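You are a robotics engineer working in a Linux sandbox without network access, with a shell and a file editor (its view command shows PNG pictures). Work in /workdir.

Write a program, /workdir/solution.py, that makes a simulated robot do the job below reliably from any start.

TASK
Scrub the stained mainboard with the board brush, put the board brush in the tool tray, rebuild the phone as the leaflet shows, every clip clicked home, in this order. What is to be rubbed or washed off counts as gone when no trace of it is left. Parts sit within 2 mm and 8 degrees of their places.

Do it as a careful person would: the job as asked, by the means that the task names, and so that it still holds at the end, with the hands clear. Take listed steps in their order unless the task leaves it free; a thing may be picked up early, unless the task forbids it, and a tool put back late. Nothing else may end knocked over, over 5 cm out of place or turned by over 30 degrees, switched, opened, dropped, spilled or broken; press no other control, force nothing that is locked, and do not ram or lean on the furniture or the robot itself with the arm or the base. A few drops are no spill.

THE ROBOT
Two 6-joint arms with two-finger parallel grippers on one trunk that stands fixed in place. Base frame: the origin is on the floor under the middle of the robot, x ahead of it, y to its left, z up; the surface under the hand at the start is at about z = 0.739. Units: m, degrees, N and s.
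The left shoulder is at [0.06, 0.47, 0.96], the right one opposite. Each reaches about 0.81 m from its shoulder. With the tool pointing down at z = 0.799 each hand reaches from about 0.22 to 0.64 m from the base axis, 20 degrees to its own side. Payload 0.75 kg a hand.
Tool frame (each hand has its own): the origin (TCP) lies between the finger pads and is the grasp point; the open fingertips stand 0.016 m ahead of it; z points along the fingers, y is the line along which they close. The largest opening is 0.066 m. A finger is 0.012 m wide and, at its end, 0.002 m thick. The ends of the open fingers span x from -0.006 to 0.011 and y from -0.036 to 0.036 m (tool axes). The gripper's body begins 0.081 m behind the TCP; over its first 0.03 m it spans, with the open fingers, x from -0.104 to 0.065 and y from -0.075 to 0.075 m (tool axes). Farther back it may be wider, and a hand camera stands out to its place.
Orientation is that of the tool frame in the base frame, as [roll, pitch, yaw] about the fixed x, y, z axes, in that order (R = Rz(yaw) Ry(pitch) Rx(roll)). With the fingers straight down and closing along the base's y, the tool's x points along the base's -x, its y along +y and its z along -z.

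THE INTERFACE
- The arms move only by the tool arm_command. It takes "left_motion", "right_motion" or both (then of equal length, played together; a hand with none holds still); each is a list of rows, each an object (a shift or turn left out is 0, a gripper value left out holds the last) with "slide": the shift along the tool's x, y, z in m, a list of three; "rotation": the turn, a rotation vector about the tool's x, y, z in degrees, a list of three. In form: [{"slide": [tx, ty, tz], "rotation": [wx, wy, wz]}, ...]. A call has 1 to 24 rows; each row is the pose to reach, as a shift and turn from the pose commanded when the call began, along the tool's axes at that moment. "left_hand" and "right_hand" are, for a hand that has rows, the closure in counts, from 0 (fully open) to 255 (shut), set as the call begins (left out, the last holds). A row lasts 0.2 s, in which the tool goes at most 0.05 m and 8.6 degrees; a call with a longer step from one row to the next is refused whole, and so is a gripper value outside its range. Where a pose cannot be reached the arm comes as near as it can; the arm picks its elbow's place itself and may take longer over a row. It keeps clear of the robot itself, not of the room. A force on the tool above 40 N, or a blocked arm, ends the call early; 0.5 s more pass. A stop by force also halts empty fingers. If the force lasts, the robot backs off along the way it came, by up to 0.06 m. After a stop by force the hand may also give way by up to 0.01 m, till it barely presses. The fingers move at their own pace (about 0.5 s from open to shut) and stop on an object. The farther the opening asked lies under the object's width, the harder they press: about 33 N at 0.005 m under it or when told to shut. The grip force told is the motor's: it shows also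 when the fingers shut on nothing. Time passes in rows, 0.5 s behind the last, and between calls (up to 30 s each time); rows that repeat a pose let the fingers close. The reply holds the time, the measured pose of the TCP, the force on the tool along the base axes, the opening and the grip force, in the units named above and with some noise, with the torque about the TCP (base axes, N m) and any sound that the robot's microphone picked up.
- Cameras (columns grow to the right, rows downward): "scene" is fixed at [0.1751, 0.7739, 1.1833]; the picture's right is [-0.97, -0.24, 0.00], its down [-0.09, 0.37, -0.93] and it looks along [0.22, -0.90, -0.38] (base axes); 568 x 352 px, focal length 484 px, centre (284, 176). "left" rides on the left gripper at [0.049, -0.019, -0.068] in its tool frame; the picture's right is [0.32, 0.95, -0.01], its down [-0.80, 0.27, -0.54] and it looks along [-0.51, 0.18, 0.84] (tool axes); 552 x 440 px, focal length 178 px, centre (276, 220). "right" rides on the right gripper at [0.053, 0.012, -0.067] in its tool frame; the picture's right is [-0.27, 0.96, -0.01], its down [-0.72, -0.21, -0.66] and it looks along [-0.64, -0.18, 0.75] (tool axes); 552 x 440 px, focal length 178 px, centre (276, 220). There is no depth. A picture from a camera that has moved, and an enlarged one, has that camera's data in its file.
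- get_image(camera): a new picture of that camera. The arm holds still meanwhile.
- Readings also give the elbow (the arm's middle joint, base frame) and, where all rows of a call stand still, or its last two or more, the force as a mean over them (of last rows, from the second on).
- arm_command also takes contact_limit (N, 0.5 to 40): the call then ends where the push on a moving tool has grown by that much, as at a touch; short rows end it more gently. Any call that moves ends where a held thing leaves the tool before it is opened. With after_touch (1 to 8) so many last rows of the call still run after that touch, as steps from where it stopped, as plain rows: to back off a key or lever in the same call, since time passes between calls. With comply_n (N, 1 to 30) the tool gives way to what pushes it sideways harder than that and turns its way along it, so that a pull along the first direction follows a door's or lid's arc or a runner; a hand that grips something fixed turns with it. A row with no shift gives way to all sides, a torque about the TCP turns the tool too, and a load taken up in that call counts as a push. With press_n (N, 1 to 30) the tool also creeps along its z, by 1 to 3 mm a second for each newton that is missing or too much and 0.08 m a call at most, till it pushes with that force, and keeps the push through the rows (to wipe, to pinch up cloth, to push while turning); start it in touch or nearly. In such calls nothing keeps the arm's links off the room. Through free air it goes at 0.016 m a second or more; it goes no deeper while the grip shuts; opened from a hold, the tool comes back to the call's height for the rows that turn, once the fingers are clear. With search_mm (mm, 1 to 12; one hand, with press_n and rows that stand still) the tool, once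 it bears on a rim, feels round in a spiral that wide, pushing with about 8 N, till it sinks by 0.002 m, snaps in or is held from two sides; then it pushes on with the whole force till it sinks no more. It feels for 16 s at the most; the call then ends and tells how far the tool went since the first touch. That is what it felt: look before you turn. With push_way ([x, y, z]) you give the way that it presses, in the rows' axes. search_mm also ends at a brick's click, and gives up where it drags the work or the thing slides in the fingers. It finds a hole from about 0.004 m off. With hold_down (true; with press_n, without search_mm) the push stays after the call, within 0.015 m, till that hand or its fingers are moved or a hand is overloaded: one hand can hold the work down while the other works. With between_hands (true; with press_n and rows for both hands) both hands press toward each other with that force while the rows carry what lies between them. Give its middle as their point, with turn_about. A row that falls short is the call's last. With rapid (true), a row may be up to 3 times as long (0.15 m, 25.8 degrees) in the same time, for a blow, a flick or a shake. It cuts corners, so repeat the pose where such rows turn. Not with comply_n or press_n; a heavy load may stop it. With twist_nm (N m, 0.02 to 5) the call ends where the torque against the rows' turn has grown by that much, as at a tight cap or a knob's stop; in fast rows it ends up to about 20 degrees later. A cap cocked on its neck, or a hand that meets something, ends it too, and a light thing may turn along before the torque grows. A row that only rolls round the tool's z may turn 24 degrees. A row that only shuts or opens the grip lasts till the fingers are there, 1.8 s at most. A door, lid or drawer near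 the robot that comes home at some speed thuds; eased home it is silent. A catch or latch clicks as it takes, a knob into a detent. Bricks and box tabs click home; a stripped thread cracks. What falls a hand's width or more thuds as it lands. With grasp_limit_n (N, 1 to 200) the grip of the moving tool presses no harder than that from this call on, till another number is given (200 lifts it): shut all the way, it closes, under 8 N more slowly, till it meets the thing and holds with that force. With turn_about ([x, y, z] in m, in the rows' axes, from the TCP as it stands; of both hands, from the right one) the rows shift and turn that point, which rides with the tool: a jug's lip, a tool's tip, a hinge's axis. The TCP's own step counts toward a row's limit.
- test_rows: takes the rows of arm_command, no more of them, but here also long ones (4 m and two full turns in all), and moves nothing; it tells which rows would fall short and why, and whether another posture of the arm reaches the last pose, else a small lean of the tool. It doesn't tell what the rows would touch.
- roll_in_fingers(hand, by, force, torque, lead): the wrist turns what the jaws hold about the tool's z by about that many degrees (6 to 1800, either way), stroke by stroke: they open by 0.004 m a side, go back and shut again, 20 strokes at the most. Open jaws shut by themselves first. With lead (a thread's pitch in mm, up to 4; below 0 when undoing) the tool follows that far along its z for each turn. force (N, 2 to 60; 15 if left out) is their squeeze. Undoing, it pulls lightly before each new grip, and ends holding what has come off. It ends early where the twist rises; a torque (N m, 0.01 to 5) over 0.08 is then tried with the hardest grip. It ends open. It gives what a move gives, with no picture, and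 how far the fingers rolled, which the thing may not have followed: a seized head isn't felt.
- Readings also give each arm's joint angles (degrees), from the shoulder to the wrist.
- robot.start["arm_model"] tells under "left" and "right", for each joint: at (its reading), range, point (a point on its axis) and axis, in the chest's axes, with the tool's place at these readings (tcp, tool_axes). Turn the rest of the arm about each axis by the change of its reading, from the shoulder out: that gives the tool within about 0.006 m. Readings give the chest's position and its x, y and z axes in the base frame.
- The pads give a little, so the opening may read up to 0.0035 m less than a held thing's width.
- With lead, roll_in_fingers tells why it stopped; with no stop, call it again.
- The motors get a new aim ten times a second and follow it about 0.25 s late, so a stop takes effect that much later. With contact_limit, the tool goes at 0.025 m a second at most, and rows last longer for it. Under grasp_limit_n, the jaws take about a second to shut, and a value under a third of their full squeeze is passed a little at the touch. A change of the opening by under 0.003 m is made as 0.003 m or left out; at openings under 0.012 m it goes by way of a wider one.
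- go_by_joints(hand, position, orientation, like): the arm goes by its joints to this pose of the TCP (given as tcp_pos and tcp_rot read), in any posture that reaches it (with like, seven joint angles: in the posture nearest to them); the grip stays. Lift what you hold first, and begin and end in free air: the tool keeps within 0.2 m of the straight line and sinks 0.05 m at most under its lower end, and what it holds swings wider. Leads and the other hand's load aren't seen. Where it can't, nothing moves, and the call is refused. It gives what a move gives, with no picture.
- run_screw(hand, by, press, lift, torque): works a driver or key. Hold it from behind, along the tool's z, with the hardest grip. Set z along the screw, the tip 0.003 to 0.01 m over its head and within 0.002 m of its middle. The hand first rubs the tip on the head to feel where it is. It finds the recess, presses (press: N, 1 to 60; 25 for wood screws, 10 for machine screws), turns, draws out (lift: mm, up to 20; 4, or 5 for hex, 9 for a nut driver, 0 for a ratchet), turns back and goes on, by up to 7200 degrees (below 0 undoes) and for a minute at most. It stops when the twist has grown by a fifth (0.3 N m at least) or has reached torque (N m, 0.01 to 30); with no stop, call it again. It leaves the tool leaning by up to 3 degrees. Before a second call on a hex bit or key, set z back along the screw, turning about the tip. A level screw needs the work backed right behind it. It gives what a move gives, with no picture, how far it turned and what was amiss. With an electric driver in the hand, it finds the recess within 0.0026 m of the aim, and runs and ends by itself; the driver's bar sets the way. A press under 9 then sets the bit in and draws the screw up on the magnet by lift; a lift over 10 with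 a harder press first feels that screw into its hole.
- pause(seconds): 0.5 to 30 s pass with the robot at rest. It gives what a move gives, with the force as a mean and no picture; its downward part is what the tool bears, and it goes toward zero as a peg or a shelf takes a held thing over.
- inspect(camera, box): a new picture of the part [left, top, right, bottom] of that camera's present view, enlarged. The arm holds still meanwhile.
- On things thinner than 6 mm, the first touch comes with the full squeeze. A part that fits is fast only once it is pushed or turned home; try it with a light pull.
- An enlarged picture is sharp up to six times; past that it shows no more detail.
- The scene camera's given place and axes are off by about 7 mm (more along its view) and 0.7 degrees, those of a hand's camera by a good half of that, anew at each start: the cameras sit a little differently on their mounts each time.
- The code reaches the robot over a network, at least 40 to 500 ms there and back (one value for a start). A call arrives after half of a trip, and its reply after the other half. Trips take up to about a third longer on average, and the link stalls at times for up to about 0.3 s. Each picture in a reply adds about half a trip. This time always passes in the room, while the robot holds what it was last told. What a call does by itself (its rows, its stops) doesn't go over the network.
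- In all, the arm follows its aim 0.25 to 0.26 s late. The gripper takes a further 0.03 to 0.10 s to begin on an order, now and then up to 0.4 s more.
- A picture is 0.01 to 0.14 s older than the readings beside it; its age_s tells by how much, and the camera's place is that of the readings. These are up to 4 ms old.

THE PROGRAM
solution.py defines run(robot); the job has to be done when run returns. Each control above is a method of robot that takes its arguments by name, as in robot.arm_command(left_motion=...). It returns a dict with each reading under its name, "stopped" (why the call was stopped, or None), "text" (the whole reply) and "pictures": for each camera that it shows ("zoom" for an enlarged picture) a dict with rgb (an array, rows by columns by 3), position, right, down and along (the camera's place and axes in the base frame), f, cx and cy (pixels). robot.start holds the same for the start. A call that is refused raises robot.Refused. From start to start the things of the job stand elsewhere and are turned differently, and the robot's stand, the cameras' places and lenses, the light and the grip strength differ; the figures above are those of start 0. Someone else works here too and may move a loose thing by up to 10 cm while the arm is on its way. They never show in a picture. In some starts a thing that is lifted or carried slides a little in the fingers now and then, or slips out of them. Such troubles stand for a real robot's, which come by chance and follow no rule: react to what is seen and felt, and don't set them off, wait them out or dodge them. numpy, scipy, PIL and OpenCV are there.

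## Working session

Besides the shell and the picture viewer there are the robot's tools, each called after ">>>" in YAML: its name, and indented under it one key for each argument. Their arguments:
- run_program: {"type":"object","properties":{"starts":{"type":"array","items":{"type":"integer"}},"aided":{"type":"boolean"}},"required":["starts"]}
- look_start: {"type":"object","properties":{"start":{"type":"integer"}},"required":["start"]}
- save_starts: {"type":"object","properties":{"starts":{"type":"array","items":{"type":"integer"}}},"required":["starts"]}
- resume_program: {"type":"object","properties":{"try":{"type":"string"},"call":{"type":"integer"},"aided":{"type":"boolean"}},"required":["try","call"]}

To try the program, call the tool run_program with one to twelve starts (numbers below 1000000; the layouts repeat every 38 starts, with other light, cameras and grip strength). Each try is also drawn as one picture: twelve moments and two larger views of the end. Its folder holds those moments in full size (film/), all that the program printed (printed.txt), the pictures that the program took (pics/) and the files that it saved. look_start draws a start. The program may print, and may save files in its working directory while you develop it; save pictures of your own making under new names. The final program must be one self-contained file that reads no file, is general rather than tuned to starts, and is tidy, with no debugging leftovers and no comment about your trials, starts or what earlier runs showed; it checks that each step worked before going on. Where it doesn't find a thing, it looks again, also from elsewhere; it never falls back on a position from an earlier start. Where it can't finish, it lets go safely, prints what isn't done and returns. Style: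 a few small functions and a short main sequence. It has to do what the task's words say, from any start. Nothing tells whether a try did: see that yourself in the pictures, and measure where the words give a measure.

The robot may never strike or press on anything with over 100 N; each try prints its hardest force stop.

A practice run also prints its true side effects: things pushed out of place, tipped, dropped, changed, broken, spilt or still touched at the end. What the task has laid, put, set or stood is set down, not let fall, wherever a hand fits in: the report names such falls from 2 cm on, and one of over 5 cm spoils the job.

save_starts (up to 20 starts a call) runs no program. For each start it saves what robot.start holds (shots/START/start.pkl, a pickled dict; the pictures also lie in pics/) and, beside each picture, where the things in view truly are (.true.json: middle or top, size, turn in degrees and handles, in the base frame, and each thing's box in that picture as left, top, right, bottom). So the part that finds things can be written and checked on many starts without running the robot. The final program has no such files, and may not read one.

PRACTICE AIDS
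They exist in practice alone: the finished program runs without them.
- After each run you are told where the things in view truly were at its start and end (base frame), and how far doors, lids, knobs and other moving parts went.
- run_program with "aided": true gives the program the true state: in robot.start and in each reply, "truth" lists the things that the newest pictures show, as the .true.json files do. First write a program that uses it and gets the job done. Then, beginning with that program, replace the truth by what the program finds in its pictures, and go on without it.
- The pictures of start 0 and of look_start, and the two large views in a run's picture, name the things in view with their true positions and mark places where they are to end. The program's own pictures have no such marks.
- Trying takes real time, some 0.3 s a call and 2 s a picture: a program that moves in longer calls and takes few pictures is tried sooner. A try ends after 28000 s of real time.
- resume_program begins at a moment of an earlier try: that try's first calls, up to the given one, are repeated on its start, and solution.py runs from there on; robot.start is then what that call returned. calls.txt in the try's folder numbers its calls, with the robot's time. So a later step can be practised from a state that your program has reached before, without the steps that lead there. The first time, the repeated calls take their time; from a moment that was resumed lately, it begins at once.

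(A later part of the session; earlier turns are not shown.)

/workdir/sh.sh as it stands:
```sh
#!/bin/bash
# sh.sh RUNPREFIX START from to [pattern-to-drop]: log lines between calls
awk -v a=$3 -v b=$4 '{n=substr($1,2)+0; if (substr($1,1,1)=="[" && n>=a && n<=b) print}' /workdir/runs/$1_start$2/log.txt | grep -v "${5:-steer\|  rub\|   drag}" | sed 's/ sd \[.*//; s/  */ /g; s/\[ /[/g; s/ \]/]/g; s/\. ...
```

```bash
cd /workdir && cat src/c_vision.py
```

```text
# ------------------------------------------------------------------ seeing

SHORT = 25      # the radius up to which a thing can come to rest on its edge


def camera_pose(picture):
    T = pose(np.array(picture["position"]) * 1000)
    T[:3, :3] = Rotation.from_matrix(np.stack([picture[axis] for axis in ("right", "down", "along")], 1)).as_matrix()
    return T


class View:
    """Pictures that one camera took without moving. Points are in the camera's axes."""

    def __init__(self):
        self.pictures, self.screens = [], []

    def add(self, picture):
        image = cv2.GaussianBlur(np.float32(picture["rgb"]), (0, 0), 0.7) + 12
        self.pictures.append((picture["f"], np.array([picture["cx"], picture["cy"]]) - 0.5, image))
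        self.pictures.sort(key=lambda p: -p[0])

    def screen_off(self, bodies, keep=False):
        """Leave out what lies behind these convex bodies."""
        self.screens = self.screens if keep else []
        for corners in bodies:
            corners = np.c_[corners[:, :2], corners[:, 2].clip(3)]
            hull = corners[cv2.convexHull(np.float32(corners[:, :2] / corners[:, 2:]), returnPoints=False)[:, 0]]
            self.screens.append(unit(np.cross(np.roll(hull, -1, 0), hull)))

    def flattened(self, plane, half, cell):
        """A view with just a square of a plane in it, as an eye far over it would see that; and this eye's pose."""
        image, shown = top_view(self, plane, half, cell)
        view, far = View(), 1e4
        view.pictures = [(far / cell, np.full(2, (len(image) - 1) / 2), np.where(shown[..., None], image, np.nan)[::-1].copy())]
        return view, plane @ pose(far * Z, 180 * X)

    def clear(self, points, margin=0.5):
        free = points[:, 2] > 10
        for normals in self.screens:
            free &= (points @ normals.T).max(1) > margin
        return free

    def sample(self, points):
        """The colours at rows of points, each row from the sharpest picture that holds it, and its focal length."""
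        rays = points[..., :2] / np.maximum(points[..., 2:], 1)
        colours, focal = np.full(points.shape, 12, np.float32), np.zeros(len(points))
        for f, centre, image in self.pictures:
            pixels = np.float32(rays * f + centre)
            inside = (focal == 0) & ((pixels > 1) & (pixels < np.array(image.shape[1::-1]) - 2)).all((1, 2))
            if inside.any():
                colours[inside], focal[inside] = cv2.remap(image, pixels[inside], None, cv2.INTER_LINEAR), f
        return colours, focal


class Edges:
    """How well the pictures show each edge point of a shape, at steps across the edge."""

    def __init__(self, view, edges, T, reach, step):
        points, ways, change = (part[view.clear(apply(T, edges[0]))] for part in edges)
        seen, along = apply(T, points), ways @ T[:3, :3].T
        across = unit(np.cross(seen, along))
        self.step, self.offsets = step, step * np.arange(-round(reach / step), round(reach / step) + 1)
        line = seen[:, None] + across[:, None] * self.offsets[:, None]
        colours, focal = view.sample(np.concatenate([line + s * along[:, None] for s in (-.3, 0, .3)], 1))
        ok = focal > 0
        colours = colours[ok].reshape(-1, 3, len(self.offsets), 3).mean(1)
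        slope = 3 * gaussian_filter1d(colours, 1.2, axis=1, order=1, mode="nearest")
        self.pixel = seen[ok, 2] / focal[ok]
        contrast = slope / colours * np.maximum(1, self.pixel / step)[:, None, None]
        expected = np.nan_to_num(change[ok])[:, None]
        fitting = np.where(norm(expected, axis=2) > 0.5, (1.5 * (unit(contrast) * unit(expected)).sum(2) + .3).clip(0, 1), 1)
        power = (contrast ** 2).sum(2)
        self.score, self.strength = fitting * power / (power + 0.2 ** 2), fitting * norm(slope, axis=2)
        self.weight = np.where(norm(change[ok], axis=1) < 0.3, 0.3, 1)
        self.points, across = points[ok], across[ok] @ T[:3, :3]
        self.slopes = np.c_[across, np.radians(np.cross(self.points, across))]

    def nearest(self, spread):
        """The offset of the likeliest edge at each point, and its score."""
        m, rows = self.strength, np.arange(len(self.strength))
        peak = np.pad((m[:, 1:-1] > m[:, :-2]) & (m[:, 1:-1] >= m[:, 2:]), ((0, 0), (1, 1)))
        merit = peak * self.score * np.sqrt(m) * np.exp(-0.5 * (self.offsets / spread) ** 2)
        k = merit.argmax(1).clip(1, len(self.offsets) - 2)
        a, b, c = m[rows, k - 1], m[rows, k], m[rows, k + 1]
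        return (self.offsets[k] + self.step * (0.5 * (a - c) / (a - 2 * b + c - 1e-9)).clip(-1, 1),
                (peak * self.score)[rows, k])

    def best_move(self, covariance):
        """A random search, within the prior, for the small motion that puts most points on edges."""
        random, root = np.random.default_rng(0), np.linalg.cholesky(covariance)
        some = np.arange(0, len(self.score), len(self.score) // 300 + 1)
        slopes = self.slopes[some] @ root / self.step
        typical = np.sqrt((slopes ** 2).sum(1).mean())
        best = np.zeros((1, 6))
        for spread in (1.3, 0.6, 0.3, 0.15):
            score = gaussian_filter1d(self.score[some], max(0.5, typical * spread / 5), axis=1) * self.weight[some, None]
            tries = np.r_[best, best[np.arange(1200) % len(best)] + spread * random.normal(size=(1200, 6))]
            k = (tries @ slopes.T + len(self.offsets) / 2).astype(int).clip(0, len(self.offsets) - 1)
            merit = score[np.arange(len(some)), k].mean(1) - 0.002 * (tries ** 2).sum(1)
            best = tries[np.argsort(-merit)[:12]]
        return root @ best[0]


def refine(view, shape, T, prior, move, search, due):
    """Improve the motion from T to a shape in a view, first searching within a covariance.

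    Gives the share of the edges found, of no fewer than are due, the motion, its information matrix
    and a narrower covariance to search.
    """
    start = T @ nudge(move)
    visible = shape.edges(inv(start)[:3, 3])
    edges = Edges(view, visible, start, 1, 1)
    if len(edges.pixel) < 12:
        return 0.0, move, np.zeros((6, 6)), None
    fine = max(0.12, np.percentile(edges.pixel, 25))
    spread = edges.slopes.T @ edges.slopes / len(edges.slopes)
    doubt = np.sqrt(np.trace(spread @ search))
    edges = Edges(view, visible, start, 3.5 * doubt + 3 * fine, max(fine, doubt / 12))
    if len(edges.pixel):
        move = as_vector(nudge(move) @ nudge(edges.best_move(search)))
    for reach in (max(6 * fine, doubt / 2), 5 * fine, 4 * fine, 3.5 * fine):
        edges = Edges(view, visible, T @ nudge(move), reach + fine, max(0.7 * fine, reach / 10))
        offset, score = edges.nearest(reach / 1.5)
        noise = np.hypot(0.07, 0.3 * edges.pixel) * np.sqrt(5 / shape.step)
        step = np.zeros(6)
        for _ in range(4):
            found = score / (1 + ((offset - edges.slopes @ step) / (reach / 2)) ** 2) ** 2
            weighted = edges.slopes.T * (found * edges.weight / noise ** 2)
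            step = np.linalg.solve(weighted @ edges.slopes + prior, weighted @ offset - prior @ move)
        move = as_vector(nudge(move) @ nudge(step))
    narrower = inv(prior + spread / (doubt / 4.5) ** 2) if doubt > 0.6 else None
    return found @ edges.weight / max(edges.weight.sum(), due, 10), move, weighted @ edges.slopes, narrower


def fit(view, shape, T, covariance, hint=None):
    """Match a shape near the pose T, or near a hinted pose that tells its bearing and turn."""
    prior, search, best = inv(covariance), covariance, (-1, np.zeros(6))
    if hint is not None:
        ray, told = unit(inv(T)[:3, :3] @ hint[:3, 3]), np.diag([0, 0, 0, 0, 0, 0.1])
        told[:3, :3] = (np.eye(3) - np.outer(ray, ray)) / shape.step ** 2
        search = inv(prior + told)
        best = -1, search @ told @ as_vector(inv(T) @ hint)
    due = 0.9 * Edges(view, shape.edges(inv(T)[:3, 3]), T, 1, 1).weight.sum() if shape.radius < SHORT else 0
    while search is not None:
        *result, search = refine(view, shape, T, prior, best[1], search, due)
        best = max(best, result, key=first)
    quality, move, information = best
    surprise = np.sqrt(move @ prior @ move)
    return quality * np.interp(surprise, [3 if due else 6, 7.5], [1, 0]), move, information


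def top_view(view, plane, half, cell):
    """A square of a plane as seen from straight above, and where the pictures show it."""
    steps = np.arange(-round(half / cell), round(half / cell)) * cell
    steps = (steps[:, None] + cell * np.array([.25, .75])).ravel()
    points = np.float32(plane[:3, 3] + steps[:, None] * plane[:3, 0] + steps[:, None, None] * plane[:3, 1])
    rays = points[..., :2] / np.maximum(points[..., 2:], 1)
    image, shown = np.ones(points.shape, np.float32), np.zeros(points.shape[:2], bool)
    for f, centre, picture in view.pictures[::-1]:
        pixels = np.float32(rays * f + centre)
        layer = cv2.remap(picture, pixels, None, cv2.INTER_LINEAR, borderValue=np.nan)
        inside = np.isfinite(layer[..., 0])
        if (inside & shown).any():
            layer *= image[inside & shown].mean(0) / layer[inside & shown].mean(0)
        image[inside], shown = layer[inside], shown | inside
    shown &= view.clear(points.reshape(-1, 3), 2).reshape(shown.shape)
    image, shown = (cv2.resize(np.float32(a), None, fx=.5, fy=.5, interpolation=cv2.INTER_AREA) for a in (image, shown))
    return image, cv2.erode(shown, np.ones((5, 5))) > 0.9


def features(image):
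    """Per pixel: the direction of the edge there, and its signed steps in brightness and in two colour differences."""
    mix = np.float32([[.58, 1.4, -.8], [.58, 0, 1.6], [.58, -1.4, -.8]])
    tone = np.log(cv2.GaussianBlur(image, (0, 0), 0.6)) @ mix
    gx, gy = cv2.Sobel(tone, -1, 1, 0) / 4, cv2.Sobel(tone, -1, 0, 1) / 4
    scale = 1 / np.sqrt((gx ** 2 + gy ** 2).sum(2, keepdims=True) + 0.3 ** 2)
    gx, gy = gx * scale, gy * scale
    return np.dstack([(gx ** 2 - gy ** 2).sum(2), 2 * (gx * gy).sum(2), gx, gy])


class Survey:
    """Searches a square of a plane for shapes that lie flat in it."""

    def __init__(self, view, plane, half, cell, shade=None):
        self.plane, self.cell = plane, cell
        self.image, self.shown = top_view(view, plane, half, cell)
        self.size = cv2.getOptimalDFTSize(len(self.image))
        ground = np.median(np.r_[self.image[self.shown], [[100] * 3]], 0)
        self.background = shade * ground if shade else min(TRAY_WHITE, 1.3 * ground.mean())
        seen = features(self.image) * self.shown[..., None]
        self.spectra = [self.spectrum(a) for a in (seen, (seen ** 2).sum(2), np.float32(self.shown))]

    @classmethod
    def near(cls, view, plane, shape, within, shade=None):
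        """A survey just large enough to find a shape within so many mm of the plane's origin."""
        return cls(view, plane, shape.radius + 5 * shape.step + within, shape.step, shade)

    def spectrum(self, a):
        return fft.rfft2(a, (self.size, self.size), axes=(0, 1))

    def find(self, shape, yaws, count=1, attitude=np.eye(4)):
        """The best places of a shape, as (likeness, pose before the camera)."""
        drawing = shape.drawing(self.cell, self.background, attitude)
        n, best, turn = len(drawing), -1, 0
        span = len(self.image) - n + 1
        for yaw in yaws:
            turned = cv2.warpAffine(drawing, cv2.getRotationMatrix2D(((n - 1) / 2,) * 2, -float(yaw), 1), (n, n),
                                    borderMode=cv2.BORDER_REPLICATE)
            model, area = features(turned[..., :3]), cv2.dilate(turned[..., 3], np.ones((7, 7)))
            power = (model ** 2).sum(2)
            products = [a * self.spectrum(b).conj() for a, b in zip(self.spectra, (model, area, power))]
            common, seen, shown = (fft.irfft2(p, (self.size, self.size))[:span, :span]
                                   for p in (products[0].sum(2), *products[1:]))
            likeness = 2 * common / (seen + np.maximum(shown, 0.7 * power.sum()))
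            best, turn = np.maximum(best, likeness), np.where(likeness > best, yaw, turn)
        places = []
        for _ in range(count):
            row, column = np.unravel_index(best.argmax(), best.shape)
            x, y = (np.array([column, row]) + (1 - span) / 2) * self.cell
            T = pose([x, y, 0], turn[row, column] * Z) @ attitude
            places.append((best[row, column], self.plane @ T @ pose(-shape.face * Z)))
            best = np.where(np.hypot(*(np.indices(best.shape).T - [row, column]).T) < n / 4, -1, best)
        return places

    def spots(self, count):
        """Places, as poses before the camera, where something small stands out from even ground."""
        def around(image, ring):
            return np.array([np.roll(image, np.round(shift / self.cell).astype(int), (0, 1)) for shift in ring])
        tone = np.log(self.image)
        ring = around(tone, disc(24)[::2])
        ground = np.median(ring, 0)
        inner, outer = (norm(a - ground, axis=3).clip(0, 0.6) for a in (around(tone, [*disc(3)[2::8], *disc(7)[::4]]), ring))
        rough, line = np.sort(outer, 0)[:12].mean(0), np.minimum(outer[:8], outer[8:]).max(0)
        merit = np.float32((inner.mean(0) - 2 * rough - line / 2) * around(self.shown, disc(20)[::4]).all(0))
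        peaks = np.argwhere((merit == cv2.dilate(merit, np.ones((9, 9)))) & (merit > 0.08))
        peaks = peaks[np.argsort(-merit[tuple(peaks.T)])[:count]]
        return [self.plane @ pose([x, y, 0]) for y, x in (peaks + (1 - len(merit)) / 2) * self.cell]


def facing(point, eye):
    """The plane through a point that lies square to an eye's view of it."""
    ray = unit(eye[:3, 3] - point)
    return pose(point, np.degrees(np.arccos(ray[2])) * unit(np.cross(Z, ray)))


def guesses(thing, view, eye, point, within):
    """For each way that a thing may lie or lean: how like it something near the point looks, and its pose in the room."""
    shape, lies = thing.shape, thing.lies()
    slopes = [650 / shape.radius * axis for axis in (X, -X, Y, -Y) if thing.loose and SHORT < shape.radius < 60]
    flat, square_on, *sloping = (Survey.near(view, inv(eye) @ plane, shape, within)
                                 for plane in [pose(point), facing(point, eye)] + [pose(point, slope) for slope in slopes])
    found = [(flat if tilt(attitude) % 180 == 0 else square_on).find(shape, yaws, 1, attitude)[0] for attitude, yaws in lies]
    return [(likeness, eye @ T) for likeness, T in found + [survey.find(shape, lies[0][1])[0] for survey in sloping]]


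def resemblance(shape, sights, T):
    """How like a shape at the pose T some sights look. A bare underside may outshine the ground."""
    likeness = []
    for view, eye in sights:
        plane = facing(apply(T, shape.face * Z), eye)
        surveys = [Survey.near(view, inv(eye) @ plane, shape, 1.5, shade) for shade in (None, 0.6)[:1 + (tilt(T) > 120)]]
        likeness.append(max(survey.find(shape, [0], 1, spin(as_vector(inv(plane) @ T)[3:]))[0][0] for survey in surveys))
    return np.mean(likeness)


def size_noise(T, share):
    """The covariance of a pose before the camera that comes of misjudging a thing's size by this share."""
    ray = np.r_[share * inv(T)[:3, 3], 0, 0, 0]
    return np.outer(ray, ray)


def triangulate(shape, sights, T, depth, doubt):
    """Fit a shape near the pose T in several sights. Gives the share of its edges found, and its pose."""
    ray = np.r_[depth * unit((inv(T) @ sights[0][1])[:3, 3]), 0, 0, 0]
    P, qualities = np.diag(doubt) ** 2, []
    for view, eye in 2 * sights:
        P = P + (0.4 if len(sights) < 4 else 0.7) ** 2 * np.eye(6) + np.outer(ray, ray) * (len(qualities) < 2)
        S = P + size_noise(inv(eye) @ T, 0.016) + 0.3 ** 2 * np.eye(6)
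        quality, move, information = fit(view, shape, inv(eye) @ T, S)
        T, P = T @ nudge(P @ np.linalg.solve(S, move)), P - P @ information @ inv(np.eye(6) + S @ information) @ P
        qualities.append(quality)
    return np.prod(qualities[len(sights):]) ** (1 / len(sights)), T


def off_colour(shape, sights, T):
    """How far the colours that some sights show on a shape at the pose T are from its own."""
    points, misses = np.concatenate(np.linspace(shape.hull, shape.hull.mean(0), 5)[1:]), [[0]]
    for view, eye in sights:
        seen = apply(inv(eye) @ T, points)
        labels, sides, _ = shape.cast((inv(T) @ eye)[:3, 3], points)
        colours, focal = view.sample(seen[:, None])
        own = shape.colours[labels]
        miss, vivid = np.log(colours[:, 0]) - own, np.ptp(own, axis=1)
        light, hue = abs(miss.mean(1) + 0.3 * sides) - 0.7 - vivid / 2, np.ptp(miss, axis=1) - 0.3 - vivid / 2
        misses.append(np.nan_to_num(np.maximum(light, hue).clip(0, 0.5))[(labels > 0) & (focal > 0) & view.clear(seen)])
    return np.median(np.concatenate(misses))


def recognise(thing, sights, point, within, unlikely):
    """A score for the pose near the point that explains pairs of sights best, and that pose.

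    A sight is a view and its eye; the function unlikely tells what else speaks against a pose.
    """
    def judge(likeness, order, T, depth):
        quality, T = triangulate(shape, order, T, depth, np.r_[.7, .7, .7, [10, 10, 6] / (1 + thing.roughness[3:])])
        DEBUG.guess(thing, likeness, quality, T)
        if shape.radius < SHORT:
            edge_on = np.mean([max(0, 1 - 2 * abs(unit((inv(T) @ eye)[:3, 3])[2])) for _, eye in sights])
            likeness = (0.7 * resemblance(shape, sights, T) + 0.3 * quality - thing.small * off_colour(shape, sights, T)
                        - 0.5 * thing.thin * edge_on + 0.1 * (tilt(T) < 20))
        return likeness + quality - unlikely(apply(T, shape.hull)), T

    def evidence(result):
        score, T = result
        shown, usual = (len(shape.edges(eye)[0]) for eye in ((inv(T) @ sights[0][1])[:3, 3], np.array([20, 30, 150])))
        return score - 0.3 * max(0, 1 - shown / usual)

    shape, found = thing.shape, []
    for k in range(0, len(sights), 2):
        eyes = np.array([eye[:3, 3] for _, eye in sights[k:k + 2]])
        for pair in zip(*(guesses(thing, *sight, point, within) for sight in sights[k:k + 2])):
            rays = [apply(T, shape.face * Z) for _, T in pair] - eyes
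            stretch, gap = np.linalg.lstsq(rays.T * [1, -1], eyes[1] - eyes[0], rcond=None)[:2]
            cross = gap.sum() < 2.5 ** 2 and abs(stretch - 1).max() < 0.25
            found += [(likeness, [sights[i ^ (k + n)] for i in range(len(sights))], pose(cross * (stretch[n] - 1) * rays[n]) @ T,
                       3.5 if cross else 8) for n, (likeness, T) in enumerate(pair)]
    found.sort(key=lambda guess: (round(tilt(guess[2])) % 180 > 0, -guess[0]))
    best = max((judge(*guess) for guess in found[:1 + 4 * len(sights)]), key=evidence)
    turns = [yaw * Z for yaw in range(0, 90, 15) if thing.fold == 4]
    turns += [12 * way * axis for axis in (X, Y) for way in (-1, 1) if shape.radius < SHORT and 15 < tilt(best[1]) < 165]
    for turn in turns:
        best = max(best, judge(0, sights, best[1] @ spin(turn), 2), key=first)
    return best


def changes(before, after, plane, half, radius):
    """Points of a square of a plane at which two sights of it differ by something of this radius, the plainest first."""
    (then, shown_then), (now, shown) = (top_view(view, inv(eye) @ plane, half, 1) for view, eye in (before, after))
    then, now, near = np.log(then), np.log(now), np.ones((3, 3))
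    now -= np.median((now - then)[shown & shown_then], 0)
    change = np.max([np.maximum(a - cv2.dilate(b, near), cv2.erode(b, near) - a) for a, b in ((now, then), (then, now))], (0, 3))
    merit = cv2.GaussianBlur((change.clip(0.08, 0.4) - 0.08) * (shown & shown_then), (0, 0), radius / 2.5)
    peaks = np.argwhere((merit == cv2.dilate(merit, np.ones(2 * [int(2 * radius)]))) & (merit > 0.01))
    DEBUG.changes(then, now, change, merit, peaks)
    return [apply(plane, [x, y, 0]) for y, x in peaks[np.argsort(-merit[tuple(peaks.T)])] + (1 - len(merit)) / 2]


class Clutter:
    """Where two sights show edges around a thing, which the fingers had better keep away from."""
    CELL = 0.8

    def __init__(self, thing, sights):
        plane, maps = pose([*thing.middle[:2], thing.foot + 6]), []
        for view, eye in sights:
            view.screen_off([apply(inv(eye) @ thing.pose, thing.shape.hull)], keep=True)
            image, shown = top_view(view, inv(eye) @ plane, thing.shape.radius + 28, self.CELL)
            maps.append((features(image)[..., 2:] ** 2).sum(2) ** 2 * shown)
        self.frame, self.map = inv(plane) @ thing.pose, cv2.GaussianBlur(np.mean(maps, 0), (0, 0), 2)

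    def __call__(self, points):
        cells = (apply(self.frame, points) / self.CELL + len(self.map) / 2).astype(int).clip(0, len(self.map) - 1)
        return self.map[cells[:, 1], cells[:, 0]].mean()


class Thing:
    """Something whose pose is tracked: in the room, or in the tool's axes while a hand holds it.

    fold tells in how many turns about its z it looks the same, roughness how far off its shape can make it seem,
    loose whether it may lie on another face, and seen where it last was before a camera.
    """
    roughness, loose, seen = np.zeros(6), False, None

    def __init__(self, name, shape, fold=1):
        self.name, self.shape, self.fold, self.pose, self.hand, self.slot = name, shape, fold, None, None, None

    @property
    def place(self):
        return self.hand.tool @ self.pose if self.hand else self.pose

    @property
    def middle(self):
        return apply(self.place, self.shape.face * Z)

    @property
    def foot(self):
        return apply(self.place, self.shape.hull)[:, 2].min()

    def lies(self, coarse=1):
        """Attitudes and turns to search it in: upright; if it is loose, upside down; if also short, all between."""
        step, size = coarse * np.clip(130 / self.shape.radius, 3, 15), self.shape.radius if self.loose else np.inf
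        return ([(spin(lean * X), np.arange(0, 360 / self.fold, step)) for lean in (0, 180)[:1 + (size < 50)]]
                + [(spin(lean * X) @ spin(side * Z), np.arange(0, 360, step)) for lean in (28, 55, 90, 125, 152)
                   for side in np.arange(0, 360 / self.fold, 45 if self.fold == 4 else 90) if size < SHORT])


class Belief:
    """A Kalman filter over the arms' errors, the height of the table and the poses of things."""
    # per arm: six joint offsets, three bends under weight, a shift of the shoulder and the camera's seat
    ARM_DOUBT = np.array([.7, 1.5, 2, 2.5, 2.5, 2, .7, 1.2, .4, 2, 2, 2, 2.7, 2.7, 5.5, .35, .35, .35])
    ARM_DRIFT = np.array([0, 0, 0, .04, .04, .04, 0, 0, 0, .25, .25, .25, 0, 0, 0, 0, 0, 0])
    READING = np.diag([.1, .1, .1, .04, .04, .04]) ** 2

    def __init__(self, table):
        self.state, self.covariance, self.things = np.array([table], float), np.array([[12.0 ** 2]]), []
        self.lasting = [0]      # what only views of the phone and of the fingers may change

    @property
    def table(self):
        return self.state[0]

    def reserve(self, count):
        self.state, self.covariance = np.pad(self.state, (0, count)), np.pad(self.covariance, (0, count))
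        return np.arange(len(self.state))[-count:]

    def loosen(self, slot, doubt):
        """Add doubt to some of the state: to each of its entries, or along the columns of a matrix."""
        root = np.diag(doubt) if np.ndim(doubt) == 1 else doubt
        self.covariance[np.ix_(slot, slot)] += root @ root.T

    def put(self, thing, T, doubt, hand=None):
        """Start a thing afresh. In the room, the doubt of its height counts from the table."""
        if thing.slot is None:
            thing.slot = self.reserve(6)
            self.things.append(thing)
        thing.pose, thing.hand, P = T, hand, self.covariance
        P[thing.slot], P[:, thing.slot] = 0, 0
        if hand is None:
            P[thing.slot[:3]] = np.outer(T[2, :3], P[0])
            P[:, thing.slot[:3]] = np.outer(P[:, 0], T[2, :3])
        self.loosen(thing.slot, doubt)

    def expect(self, arm, thing):
        """The thing's pose before the arm's camera, how that depends on the state, and its covariance."""
        T = inv(arm.mount if thing.hand is arm else arm.eye) @ thing.pose
        H = np.zeros((6, len(self.state)))
        H[:, thing.slot], H[:, arm.slot[12:]] = np.eye(6), -adjoint(inv(T))
        noise = 1e-2 * self.READING
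        if thing.hand is not arm:
            from_tool = adjoint(inv(arm.mount @ T))
            H[:, arm.slot[:12]] = -from_tool @ arm.sensitivity()
            noise = from_tool @ self.READING @ from_tool.T
        noise = noise + np.diag(thing.roughness) ** 2 + size_noise(T, 0.001 + 0.28 / thing.shape.radius)
        return T, H, H @ self.covariance @ H.T + noise

    def observe(self, arm, view, thing, least=0.35, hints=(None,)):
        """Match a thing in a view and learn from it if it is there. Gives the share of its edges found, or 0."""
        T, H, S = self.expect(arm, thing)
        quality, move, information = max((fit(view, thing.shape, T, S, hint) for hint in hints), key=first)
        DEBUG.fit(arm, view, thing, T, S, move, quality, np.sqrt(move @ inv(S) @ move))
        if quality < least:
            return 0
        thing.seen = T @ nudge(move)
        self.update(H, S, move, information, self.lasting if isinstance(thing, Item) else [])
        return quality

    def feel(self, arm, thing, higher):
        """Learn from a touch of the fingertips that a thing lies so much higher than it was thought to."""
        H, height = np.zeros((1, len(self.state))), thing.pose[2, 3] + higher
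        H[0, thing.slot[:3]], H[0, arm.slot[:12]] = thing.pose[2, :3], -arm.tool[2, :3] @ arm.sensitivity()[:3]
        self.update(H, H @ self.covariance @ H.T + 0.1 ** 2, [higher], np.array([[1e4]]), self.lasting)
        thing.pose[2, 3] = height

    def update(self, H, S, move, information, frozen):
        PH = self.covariance @ H.T
        change, gain = PH @ np.linalg.solve(S, move), PH @ information @ inv(np.eye(len(S)) + S @ information) @ PH.T
        change[frozen] = gain[np.ix_(frozen, frozen)] = 0
        self.covariance -= gain
        self.covariance = (self.covariance + self.covariance.T) / 2 + np.diag(0.02 * change) ** 2
        self.state += change
        for thing in self.things:
            thing.pose = thing.pose @ nudge(change[thing.slot])
```

```bash
cd /workdir && W=125 ./sh.sh 047 311 1590 2080 "  rub\|   drag\|CHANGES\|phone frame\|steer\|TEXT" | awk '!/INSPECT/ || $7>0.95 || ++n%6==0'
```

```text
[1592] INSPECT 194 selfie h51 score 1.54 like 2 [597.1 113.5 12.3] off 1 tilt 1 yaw 61 true [597 116.] 0 -119.0
[1592] plan selfie left direct [-29 30 0.] [-88 30 0.] 7.85 cost 1.6
[1600] fit 195 l selfie q 0.69 s 0.3 [-0.74 -0.71 -0.93 0.09 0.03 -0.02]
[1603] fit 196 l selfie q 0.60 s 0.4 [0.46 -0.92 -0.52 0.11 -0.07 -0.33]
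[1607] fit 197 l selfie q 0.69 s 0.4 [0.12 -0.52 -0.03 0.13 -0.11 -0.19]
[1613] FEEL selfie 0.47 lean 30 left [0 0.9 15.4]
[1617] fit 198 l selfie q 0.67 s 0.4 [0.07 -0.91 -0.64 0.11 -0.12 -0.14]
[1620] before [-0.31 -0.02 0.7 0.24 -1.26 -0.01] low 0.04 [7.1 -3.4 -0.4]
[1621] SHUT selfie 7.0 of 7.8
[1623] fit 199 l selfie held q 0.69 s 1.0 [0.36 -1.17 -1.02 0.04 -0.33 -0.34]
[1624] rose 21.1
[1626] load 0.76 0.76
[1626] fit 200 l selfie held q 0.76 s 0.5 [0.45 -1.53 -0.95 0.12 -0.18 -0.2]
[1639] load 0.46 0.67
[1639] fit 203 l selfie held q 0.67 s 2.7 [1.05 -4.03 -1.53 28.58 0.66 -0.14]
[1639] TROUBLE the selfie has swung round in the fingers
[1659] INSPECT 204 selfie h51 score 1.68 like 2 [363.2 -110.3 0.4] off 2 tilt 1 yaw 20 true [364 -109.] 0 -159.0
[1659] plan selfie right direct [20 20 0.] [-268 20 -0.] 7.85 cost 1.0
[1667] fit 205 r selfie q 0.78 s 0.2 [0.27 -0.26 -0.64 -0.01 -0 0.32]
[1670] fit 206 r selfie q 0.66 s 0.2 [0.4 -0.13 -0.17 0 -0.03 -0.1]
[1674] fit 207 r selfie q 0.62 s 0.2 [0.41 -0.3 -0.58 -0.02 0.03 0.03]
[1679] FEEL selfie -0.40 lean 20 right [-1.1 -0.6 8.]
[1683] fit 208 r selfie q 0.52 s 0.3 [0.43 -0.3 -0.26 -0.03 0.05 0.03]
[1686] before [-0.39 0.41 0.46 -0.15 0.3 -0.79] low 0.45 [1.3 1.8 0.7]
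[1687] SHUT selfie 7.0 of 7.8
[1688] fit 209 r selfie held q 0.58 s 1.0 [1.05 -0.07 -0.46 -0 0.25 -0.17]
[1689] rose 20.1
[1691] load 0.57 0.59
[1691] fit 210 r selfie held q 0.57 s 0.3 [0.41 -0.05 -0.38 -0.02 0.26 -0.05]
[1696] TROUBLE stopped in row 1 (right hand): the held thing left the tool; the commanded pose is now the measured one
[1711] INSPECT 213 selfie h51 score 1.05 like 4 [443.7 6.7 5.6] off 10 tilt 141 yaw -95 true [445 6.] 141 177.0
[1757] INSPECT 228 selfie h51 score 0.74 like 2 [454.4 -19.6 24.4] off 8 tilt 119 yaw 2 true [445 6.] 141 177.0
[1765] INSPECT 231 selfie h51 score 0.97 like 4 [466 -27.4 24.9] off 7 tilt 175 yaw -88 true [445 6.] 141 177.0
[1784] INSPECT 233 selfie h280 score 1.08 like 2 [597.7 -25.3 7.3] off 3 tilt 13 yaw 6 true [445 6.] 141 177.0
[1790] INSPECT 234 selfie h51 score 0.96 like 2 [597.6 -26.2 6.3] off 0 tilt 10 yaw 64 true [445 6.] 141 177.0
[1796] INSPECT 235 selfie h51 score 0.96 like 4 [597.2 -27.6 6.6] off 2 tilt 11 yaw 19 true [445 6.] 141 177.0
[1796] RIVAL
[1839] INSPECT 240 selfie h280 score 0.70 like 2 [278.4 -123.4 20.4] off 23 tilt 16 yaw 54 true [445 6.] 141 177.0
[1851] INSPECT 242 selfie h51 score 1.08 like 4 [443.2 6.5 5.] off 10 tilt 142 yaw -95 true [445 6.] 141 177.0
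[1858] plan selfie left STOP [-92 10 0.] [64 50 0.] 7.85 cost 17.7
[1870] fit 243 l selfie q 0.70 s 0.6 [-0.5 0.73 3.47 -0.7 0.6 0.2]
[1873] fit 244 l selfie q 0.74 s 0.5 [-0.28 -0.04 -1.04 0.04 0.18 -0.21]
[1877] fit 245 l selfie q 0.55 s 1.1 [-0.48 0.13 0.14 0.26 -0.18 0.7]
[1895] fit 246 l selfie q 0.46 s 0.3 [0.02 0.01 -0.01 0.12 0.01 0.18]
[1915] TROUBLE the fingers do not get round the selfie
[1924] INSPECT 247 selfie h51 score 1.36 like 2 [442.8 7.5 5.4] off 2 tilt 140 yaw -2 true [445 6.] 141 177.0
[1930] INSPECT 248 selfie h51 score 1.39 like 4 [442.5 7.8 5.5] off 3 tilt 141 yaw -3 true [445 6.] 141 177.0
[1938] plan selfie left STOP [87 -10 0.] [-56 -35 0.] 7.85 cost 18.3
[1947] fit 249 l selfie q 0.70 s 1.0 [0.18 -0.64 0.61 -2.81 0.02 -0.53]
[1950] fit 250 l selfie q 0.64 s 0.3 [-0.62 -1.02 1.1 0 -0.17 -0.18]
[1954] fit 251 l selfie q 0.14 s 2.6 [1.59 -4 -1.4 0.08 -0.05 0.06]
[1954] TROUBLE the selfie is not where it was
[1964] INSPECT 252 selfie h51 score 1.39 like 2 [442.9 7.3 5.1] off 1 tilt 141 yaw -2 true [445 6.] 141 177.0
[1970] INSPECT 253 selfie h51 score 1.42 like 4 [442.6 7.7 5.5] off 2 tilt 141 yaw -3 true [445 6.] 141 177.0
[1978] plan selfie left STOP [-93 10 0.] [-63 40 0.] 7.85 cost 18.2
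[1986] fit 254 l selfie q 0.70 s 0.6 [-0.71 0.34 3.91 0.24 -0.58 -0.23]
[1989] fit 255 l selfie q 0.69 s 1.9 [3.6 -4.13 11.43 0.07 0.2 -0.21]
[1993] fit 256 l selfie q 0.72 s 0.2 [0.19 0.06 0.59 0.18 -0.33 0.01]
[2010] fit 257 l selfie q 0.62 s 0.2 [0.23 0 0.91 -0.1 -0.18 0.03]
[2011] TROUBLE stopped in row 1 (left hand): the force on the tool passed its limit at 40 N (the readings are from after the 
[2020] INSPECT 258 selfie h51 score 1.40 like 2 [443.1 7.3 5.1] off 2 tilt 142 yaw -2 true [445 6.] 141 177.0
[2026] INSPECT 259 selfie h51 score 1.43 like 4 [442.7 7.7 5.4] off 2 tilt 141 yaw -3 true [445 6.] 141 177.0
[2034] plan selfie left STOP [-93 10 0.] [66 50 0.] 7.85 cost 20.3
[2042] fit 260 l selfie q 0.67 s 0.8 [-0.89 0.15 4.44 0.76 -0.87 -0.1]
[2045] fit 261 l selfie q 0.68 s 2.1 [3.81 -4.9 12.58 -0.01 0.28 -0.13]
[2049] fit 262 l selfie q 0.74 s 0.3 [0.12 0.1 0.27 0.58 -0.15 0.06]
[2065] TROUBLE stopped in row 7 (left hand): the force on the tool passed its limit at 40 N (the readings are from after the 
[2074] INSPECT 263 selfie h51 score 1.39 like 2 [443 7.5 5.2] off 2 tilt 142 yaw -98 true [445 6.] 141 177.0
[2080] INSPECT 264 selfie h51 score 1.42 like 4 [442.7 7.9 5.5] off 2 tilt 141 yaw -3 true [445 6.] 141 177.0
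```

```bash
cd /workdir && W=125 ./sh.sh 047 308 2805 3050 "  rub\|   drag\|CHANGES\|phone frame\|TEXT"
```

```text
[2807] MISFIT 441 fingerprint sensor q 0.65 c 0.00 [-0.3 0.1 0.2 10.7 -3.6 3.3] [-35.1 -0.6 8 73.] tilt 0
[2807] CHECKPOINT 14 back cover cpu 496
[2816] INSPECT 442 back cover h280 score 1.53 like 2 [655.6 -249.9 24.9] off 12 tilt 1 yaw -92 true [668 -247.] 0 -92.0
[2822] INSPECT 443 back cover h126 score 1.61 like 2 [658.6 -249.3 20.9] off 3 tilt 1 yaw -92 true [668 -247.] 0 -92.0
[2829] plan back cover right STOP [-2 30 0.] [-222 30 0.] 32.3 cost 15.4
[2840] fit 444 r back cover q 0.82 s 2.6 [-0 1.96 -1.15 -0.4 -0.54 -0.27]
[2844] fit 445 r back cover q 0.85 s 3.8 [1.03 0.5 -0.68 -0.29 -0.48 -0.03]
[2848] fit 446 r back cover q 0.78 s 1.5 [0.65 0.18 -0.51 -0.04 -0.16 0.26]
[2850] steer 2 from [1.35 0.14 5.56 -0.16 -0.6 0.33] to [-0.15 -0.19 -1.14 -0.1 -0.18 0.09] q [30 63 46 -23 46 44.]
[2852] FEEL back cover -7.65 lean 29 right [-6.6 -3.5 10.]
[2856] fit 447 r back cover q 0.00 s 12.0 [0.13 0.14 -0.61 0.08 -0.34 2.75]
[2856] TROUBLE the back cover is not where it was
[2865] INSPECT 448 back cover h126 score 1.62 like 2 [658.3 -248.9 20.8] off 1 tilt 1 yaw -89 true [668 -247.] 0 -89.0
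[2872] plan back cover right STOP [1 45 0.] [24 45 0.] 32.3 cost 18.1
[2883] fit 449 r back cover q 0.84 s 2.6 [0.95 1.87 -0.59 -0.32 -0.69 -0.44]
[2887] fit 450 r back cover q 0.87 s 3.6 [1.44 1.56 -0.42 -0.11 -0.58 -0.12]
[2891] fit 451 r back cover q 0.79 s 1.5 [1.28 -0.22 0.01 -0 -0.34 0.09]
[2892] steer 1 from [1.35 -1.36 2.61 -0.22 -0.32 -0.28] to [-1.1 -0.17 -0.09 0.03 0.59 -0.07] q [33 56 67 -58 25 77.]
[2894] FEEL back cover -6.07 lean 45 right [-3.6 -3.7 10.6]
[2898] fit 452 r back cover q 0.79 s 4.1 [0.63 -0.01 0.08 0.01 -0.36 0.97]
[2902] steer 4 from [-2.24 -1.32 -1.1 -0.45 0.43 0.32] to [-0.9 -0.82 -0.19 -0.45 0.07 0.54] q [33 56 67 -57 24 76.]
[2902] before [-0.52 1.13 0.21 0.08 0.12 0.69] low 0.78 [1.9 2.3 -3.5]
[2903] SHUT back cover 11.2 of 32.3
[2903] TROUBLE the fingers missed the back cover
[2913] INSPECT 453 back cover h126 score 1.65 like 2 [657.8 -236.7 20.5] off 12 tilt 1 yaw -84 true [667 -235.] 0 -85.0
[2920] plan back cover right STOP [-174 -25 0.] [-99 -25 0.] 32.3 cost 15.7
[2932] fit 454 r back cover q 0.88 s 3.0 [0.43 1.54 -0.78 -0.56 -0.73 -0.15]
[2936] fit 455 r back cover q 0.89 s 1.9 [0.34 1.58 -0.55 0.07 -0.24 0.25]
[2940] fit 456 r back cover q 0.83 s 4.6 [0.42 1.3 -1.09 -0.03 -0.08 1.04]
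[2942] steer 2 from [2.19 -0.3 8.04 0.15 -0.73 0.73] to [0.29 -0.01 -1.52 0.2 -0.15 0.78] q [30 62 45 -16 48 -148.]
[2944] FEEL back cover -10.19 lean -25 right [-6 -4.8 8.3]
[2948] fit 457 r back cover q 0.24 s 7.1 [-0.3 1.63 -0.88 0.02 -0.14 1.64]
[2948] TROUBLE the back cover is not where it was
[2958] INSPECT 458 back cover h126 score 1.62 like 2 [657.6 -236.2 21.] off 1 tilt 1 yaw -82 true [667 -234.] 0 -82.0
[2965] plan back cover right STOP [-172 -30 0.] [-101 -30 0.] 32.3 cost 19.6
[2977] fit 459 r back cover q 0.89 s 3.0 [0.78 1.82 -1.21 -0.55 -0.79 -0.2]
[2981] fit 460 r back cover q 0.87 s 2.1 [0.59 1.68 -0.48 0.04 -0.38 0.32]
[2985] fit 461 r back cover q 0.83 s 1.9 [0.73 1.61 -1.6 -0.09 -0.1 0.27]
[2987] steer 2 from [0.52 -0.28 2.54 -0.07 -0.32 0.19] to [-0.23 0.29 -1.99 0.01 -0.22 0.39] q [31 58 55 -20 38 -145.]
[2989] FEEL back cover -9.53 lean -29 right [-0.6 0 8.2]
[2993] fit 462 r back cover q 0.82 s 5.3 [0.62 1.44 -1.3 -0.04 -0.27 1.26]
[3003] steer 10 from [-0.73 0.86 -1.46 0.23 -0.29 1.3] to [0.23 -0.89 -0.3 -0.16 -0.53 1.07] q [31 59 55 -19 38 -146.]
[3003] before [-0.11 -0.95 -0.51 -0.54 -0.56 0.92] low 1.01 [4.9 4.3 -2.4]
[3004] SHUT back cover 0.0 of 32.3
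[3004] TROUBLE the fingers missed the back cover
[3015] INSPECT 463 back cover h126 score 1.62 like 2 [657.4 -236.2 21.1] off 1 tilt 1 yaw -81 true [667 -234.] 0 -81.0
[3022] plan back cover right STOP [9 25 0.] [69 25 0.] 32.3 cost 22.0
[3033] fit 464 r back cover q 0.79 s 2.5 [-0.05 2.52 -1.39 -0.55 -0.45 -0.1]
[3037] fit 465 r back cover q 0.85 s 3.7 [0.47 1.08 -1.01 -0.41 -0.44 0.02]
[3041] fit 466 r back cover q 0.78 s 1.4 [0.42 0.96 -1.08 -0.06 -0.23 0.18]
[3042] steer 1 from [0.02 0.83 -0.9 0.14 0.1 0.02] to [-0.28 0.79 -1.11 0.13 0.13 0.02] q [30 62 45 -13 48 27.]
[3044] FEEL back cover -9.23 lean 24 right [6.4 3.3 5.9]
[3048] fit 467 r back cover q 0.00 s 8.2 [0.21 0.58 -0.84 -0.08 -1.11 2.05]
[3048] TROUBLE the back cover is not where it was
```

```bash
cd /workdir && W=135 ./sh.sh 047 337 2690 3125 "  rub\|   drag\|CHANGES\|phone frame\|TEXT\|steer"
```

```text
[2698] load 0.81 0.84
[2698] fit 388 l link ribbon held q 0.81 s 1.1 [0.71 0.19 0.69 0 0.04 -0.08]
[2702] load 0.82 0.86
[2702] fit 390 l link ribbon held q 0.82 s 1.1 [0.66 0.17 0.66 0.09 0.24 -0.09]
[2702] hover [0.02 -0.74 3.86 0.12 0.63 -0.1] [11.2 -9.5 -1.1]
[2712] load 0.82 0.84
[2712] fit 392 l link ribbon held q 0.82 s 1.0 [0.62 0.17 0.6 0.01 0.22 -0.02]
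[2712] hover [-0.49 -0.45 4.54 0.78 0.92 0.03] [0.5 -0.5 -0.3]
[2726] MISFIT 397 link ribbon q 0.83 c 0.00 [1.6 0.5 0.3 -0.9 0.7 0.4] [28.2 -27.6 6 -179.] tilt 180
[2740] touch left [0.19 0.31 -0.27] height -0.28
[2756] MISFIT 403 link ribbon q 0.83 c 0.00 [0.5 -0.1 0.2 -1.6 0.6 0.4] [26.9 -28.4 6 -179.] tilt 180
[2772] touch left [-0.27 0.61 -0.11] height -0.06
[2776] press [-46 25 0.] [0.36 0.28 -0.17] 7:-0.3/14 12:-0.2/19 17:-0.2/25 22:-0.2/30
[2790] MISFIT 409 link ribbon q 0.82 c 0.00 [2.4 1 0.4 -0.8 0.6 0.4] [29.4 -26.9 6 -179.] tilt 180
[2828] touch left [0.78 -0.18 -0.02] height -0.10
[2843] MISFIT 415 link ribbon q 0.84 c 0.00 [0.1 -0.7 0.4 -2.3 0.3 -0.3] [26.7 -29.3 6 -180.] tilt 180
[2856] touch left [0.16 0.21 0.1] height 0.04
[2861] press [-46 26 -0.] [-0.04 0.23 -0.53] 7:-0.2/13 12:-0.3/17 17:-0.5/23 22:-0.5/28 27:-0.5/33
[2875] MISFIT 421 link ribbon q 0.83 c 0.00 [0.7 -0.4 0.5 -2 0.5 -0.3] [26.9 -28.4 6 -180.] tilt 180
[2894] touch left [0.51 -0.59 -0.21] height -0.31
[2910] MISFIT 427 link ribbon q 0.84 c 0.00 [-0.7 1.9 0.3 -0.8 0.3 -0.2] [25 -26.4 6 179.] tilt 180
[2932] touch left [0.62 -0.97 0.03] height 0.05
[2949] MISFIT 433 link ribbon q 0.81 c 0.00 [2.9 -1.2 0.2 -5.9 0.4 -0.2] [29.9 -29.1 6 -180.] tilt 180
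[2965] touch left [-0.16 -0.47 -0.59] height -0.49
[2980] MISFIT 439 link ribbon q 0.83 c 0.00 [-0.1 1.3 0.5 -0.5 0.2 -0.4] [26.5 -26.2 6 -180.] tilt 180
[2996] touch left [0.86 -0.54 0.1] height 0.14
[3011] MISFIT 445 link ribbon q 0.84 c 0.00 [1.3 0.2 0.4 -1.4 0.4 0.] [28.2 -27.6 6 -180.] tilt 180
[3030] touch left [-0.12 -0.34 0.18] height 0.25
[3032] TROUBLE the link ribbon does not go home
[3035] plan link ribbon left direct [-76 30 -1.] [-76 30 -0.] 6 cost 4.9
[3042] fit 448 l link ribbon q 0.83 s 1.5 [1.82 0.21 1.14 -0.43 0.72 -0.42]
[3045] fit 449 l link ribbon q 0.75 s 1.3 [1.24 0.43 -0.03 0.57 0.09 0.01]
[3049] fit 450 l link ribbon q 0.81 s 1.1 [1.52 0.29 0.42 0.09 0.03 0.01]
[3053] FEEL link ribbon 3.06 lean 30 left [-10.4 8.1 9.]
[3056] fit 451 l link ribbon q 0.80 s 0.8 [1.1 0.16 0.26 0.05 0.01 0.04]
[3076] before [-1.56 0.67 -2.04 0.09 0.75 0.19] low 3.27 [1.5 -2.4 0.3]
[3077] SHUT link ribbon 0.0 of 6.0
[3077] TROUBLE the fingers missed the link ribbon
[3086] INSPECT 452 link ribbon h78 score 1.65 like 2 [520.2 15.5 27.2] off 3 tilt 4 yaw 104 true [519 14.] 180 104.0
[3093] plan link ribbon left direct [-256 -30 0.] [-256 -30 0.] 6 cost 5.5
[3100] fit 453 l link ribbon q 0.85 s 1.4 [0.24 -2.56 -1.76 0.05 -0.01 0.24]
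[3103] fit 454 l link ribbon q 0.81 s 2.1 [0.18 -0.49 1.66 -0 0.36 -0.27]
[3107] fit 455 l link ribbon q 0.90 s 1.5 [-0.43 -1.56 0.74 -0.04 0.01 -0.12]
[3112] FEEL link ribbon 2.10 lean -30 left [-12 10.3 16.7]
[3115] fit 456 l link ribbon q 0.90 s 2.4 [-0.66 -1.78 -1.56 -0.05 0.01 -0.03]
[3115] before [2.17 -0.85 1.16 -0.95 -0.58 0.63] low 0.13 [-16.4 14.2 12.]
[3116] SHUT link ribbon 1.8 of 6.0
[3116] TROUBLE the fingers missed the link ribbon
```

```bash
cd /workdir && W=125 ./sh.sh 047 340 880 2500 "  rub\|   drag\|CHANGES\|phone frame\|TEXT\|steer" | awk '!/INSPECT/ || $7>1.0 || ++n%12==0' | head -60
```

```text
[924] RIVAL
[1041] INSPECT 140 wide h54 score 0.78 like 4 [578.3 -251.8 18.1] off 3 tilt 179 yaw 83 true [374 448.] 0 52.0
[1125] INSPECT 152 wide h280 score 0.96 like 2 [453.1 -160.7 13.9] off 3 tilt 94 yaw -87 true [374 448.] 0 52.0
[1295] INSPECT 168 wide h54 score 0.73 like 4 [481.2 102.8 23.7] off 2 tilt 176 yaw -16 true [374 448.] 0 52.0
[1317] RIVAL
[1342] plan wide right STOP [-256 50 0.] [-60 -35 0.] 10.75 cost 13.1
[1353] fit 179 r wide q 0.24 s 1.6 [1.9 2.48 0.71 3.91 0.42 0.69]
[1353] TROUBLE the wide is not where it was
[1412] INSPECT 189 wide h280 score 0.74 like 2 [461.8 105.7 33.5] off 13 tilt 171 yaw -14 true [374 448.] 0 52.0
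[1500] INSPECT 201 wide h54 score 0.80 like 4 [324.3 -22.7 13.1] off 1 tilt 172 yaw -75 true [374 448.] 0 52.0
[1624] RIVAL
[1673] INSPECT 217 wide h54 score 0.83 like 4 [578.1 -251.8 18.7] off 2 tilt 177 yaw -6 true [374 448.] 0 52.0
[1840] INSPECT 233 wide h54 score 0.76 like 4 [578.3 -251.1 19.9] off 17 tilt 179 yaw 83 true [374 448.] 0 52.0
[1922] INSPECT 245 wide h280 score 0.94 like 2 [480.9 101 23.9] off 17 tilt 177 yaw -105 true [374 448.] 0 52.0
[1946] plan wide right STOP [3 -15 0.] [70 40 0.] 10.75 cost 7.4
[1958] fit 252 r wide q 0.35 s 4.3 [-0.22 -11.02 1.75 -11.49 -0.06 0.06]
[1961] fit 253 r wide q 0.29 s 1.4 [0.03 6.69 0.22 -0.26 0.04 0.61]
[1961] TROUBLE the wide is not where it was
[2050] INSPECT 263 wide h280 score 0.75 like 2 [607.6 -227.2 17.4] off 2 tilt 149 yaw 54 true [374 448.] 0 52.0
[2215] INSPECT 275 wide h54 score 0.88 like 2 [541.5 194.7 3.4] off 1 tilt 2 yaw 24 true [374 448.] 0 52.0
[2221] RIVAL
[2297] INSPECT 291 wide h54 score 0.67 like 4 [397.9 381.1 8.] off 26 tilt 4 yaw 9 true [374 448.] 0 52.0
[2451] ^^^^^^^^^^^^^^^^^^^^^^^^^^^^^^^^^^^^^^^^^^^^^^^^^^^^^^^^
```

```bash
cd /workdir && grep -n "link ribbon" runs/047_start337/log.txt | grep "INSPECT\|TROUBLE\|plan" | head -22 | cut -c1-150; grep -n -B1 -A4 '"link ribbon"' src/b_shapes.py; cat off.py | head -60
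```

```text
701:[2549 3275s] INSPECT 365 link ribbon h280 score 1.53 like 2 [ 518.6 -176.1   14.7] off 4 tilt 1 yaw 96 true [ 517. -178.] 0 96.0
702:[2555 3284s] INSPECT 366 link ribbon h78 score 1.51 like 2 [ 517.6 -176.4   14.7] off 1 tilt 2 yaw 96 true [ 517. -178.] 0 96.0
703:[2562 3289s] plan link ribbon right STOP [-264.    5.    0.] [-267.    5.    0.] 6 cost 5.5
716:[2621 3354s] INSPECT 372 link ribbon h78 score 1.42 like 2 [349.3  30.    0.8] off 0 tilt 1 yaw 93 true [348.  26.] 0 93.0
717:[2621 3354s] plan link ribbon left direct [-87.  25.   0.] [-76.  25.  -0.] 6 cost 2.1
732:[2660 3403s] INSPECT 379 link ribbon h78 score 1.47 like 2 [378.1  22.1   0.8] off 13 tilt 2 yaw 94 true [346.  29.] 0 93.0
733:[2660 3403s] plan link ribbon left direct [-86.  25.   0.] [-76.  25.  -0.] 6 cost 2.1
855:[3032 3865s] TROUBLE the link ribbon does not go home
856:[3035 3868s] plan link ribbon left direct [-76.  30.  -1.] [-76.  30.  -0.] 6 cost 4.9
866:[3077 3911s] TROUBLE the fingers missed the link ribbon
867:[3086 3920s] INSPECT 452 link ribbon h78 score 1.65 like 2 [520.2  15.5  27.2] off 3 tilt 4 yaw 104 true [519.  14.] 180 104.0
868:[3093 3927s] plan link ribbon left direct [-256.  -30.    0.] [-256.  -30.    0.] 6 cost 5.5
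877:[3116 3954s] TROUBLE the fingers missed the link ribbon
878:[3126 3968s] INSPECT 457 link ribbon h78 score 1.62 like 2 [521.9  15.1  26.7] off 1 tilt 0 yaw 104 true [521.  14.] 180 104.0
879:[3133 3975s] plan link ribbon left direct [-76.  30.   0.] [-76.  30.  -0.] 6 cost 8.7
888:[3155 4002s] TROUBLE the fingers missed the link ribbon
889:[3164 4011s] INSPECT 462 link ribbon h78 score 1.63 like 2 [521.1  15.1  26.7] off 2 tilt 0 yaw 104 true [520.  14.] 180 104.0
890:[3171 4018s] plan link ribbon left direct [-256.  -30.    0.] [-256.  -30.    0.] 6 cost 9.0
899:[3193 4047s] TROUBLE the fingers missed the link ribbon
900:[3203 4061s] INSPECT 467 link ribbon h78 score 1.64 like 2 [520.8  15.2  26.7] off 1 tilt 9 yaw 103 true [520.  14.] 180 104.0
901:[3210 4069s] plan link ribbon left direct [-77.  30.   0.] [-76.  30.  -0.] 6 cost 10.5
910:[3232 4097s] TROUBLE the fingers missed the link ribbon
208-    "flat battery": capped(box(74.6, 55.4, radius=.5), 4.9, DARK, rect(-37.3, -30.45, -27.7, 27.7), GOLD),
209:    "link ribbon": [(box(54.3, 6), None, 1.35, ORANGE)] + [(box(5.9, 6, x), 0, 1.55, None) for x in (-30.1, 30.1)],
210-    "board shield": [
211-        (polygon(16.2, 29.85, 2.6, 29.85, 2.6, 12.95, -16.2, 12.95, -16.2, -29.85, 16.2, -29.85), 0, 1, WHITE),
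212-        ([disc(13.95, 6.3), disc(12.55, 6.3)], None, 1.3, DARK)]
213-    + [(box(2, .55, x, y), None, 1.3, DARK) for x, y in ((12.9, 26.9), (12.9, -26.9), (-12.7, -26.9), (-12.7, 10))],
"""offline helpers: rebuild views from a run's log"""
from solution import *
import lg,sys
def views(run):
    L=lg.load(run);P={l[1]:l for l in L if l[0]=='pic'};Fs={l[1]:l for l in L if l[0]=='fit'}
    return L,P,Fs
def mkview(P,ids,screens=()):
    v=View()
    for i in ids: p=P[i];v.add(dict(f=p[2],cx=p[3],cy=p[4],rgb=cv2.imdecode(p[5],1)[...,::-1]))
    v.screens=list(screens);v.ids=ids;return v
import glob
def bench(run):
    """the bench after the survey, with its scans' pictures, and the truth"""
    L,P,Fs=views(run);sc=[l for l in L if l[0]=='scans'][0]
    b=DEBUG.restore(None,sorted(glob.glob(lg.rundir(run)+'/ck*.pkl'),key=lambda f:int(f.split('ck')[-1][:-4]))[0])[0]
    return b,P,sc[1],sc[2]
def eye_of(b,p):
    A=[a for a in b.arms if a.side==p[6]][0];return A.pose_at(p[7])@A.mount
def true_pose(b,truth,n):
    def tp(t): return pose(np.r_[(t.get('centre') or t['top'])[:2],t['foot_top_z'][0] if 'foot_top_z' in t else t['top'][2]-.004]*1000,t['yaw']*Z)
    return level(b.phone.pose)@inv(tp(truth['phone frame']))@tp(truth[n])
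def ck(run,k):
    for f in sorted(glob.glob(lg.rundir(run)+'/ck*.pkl'),key=lambda f:int(f.split('ck')[-1][:-4])):
        b,kk=DEBUG.restore(None,f)
        if kk==k: return b
```

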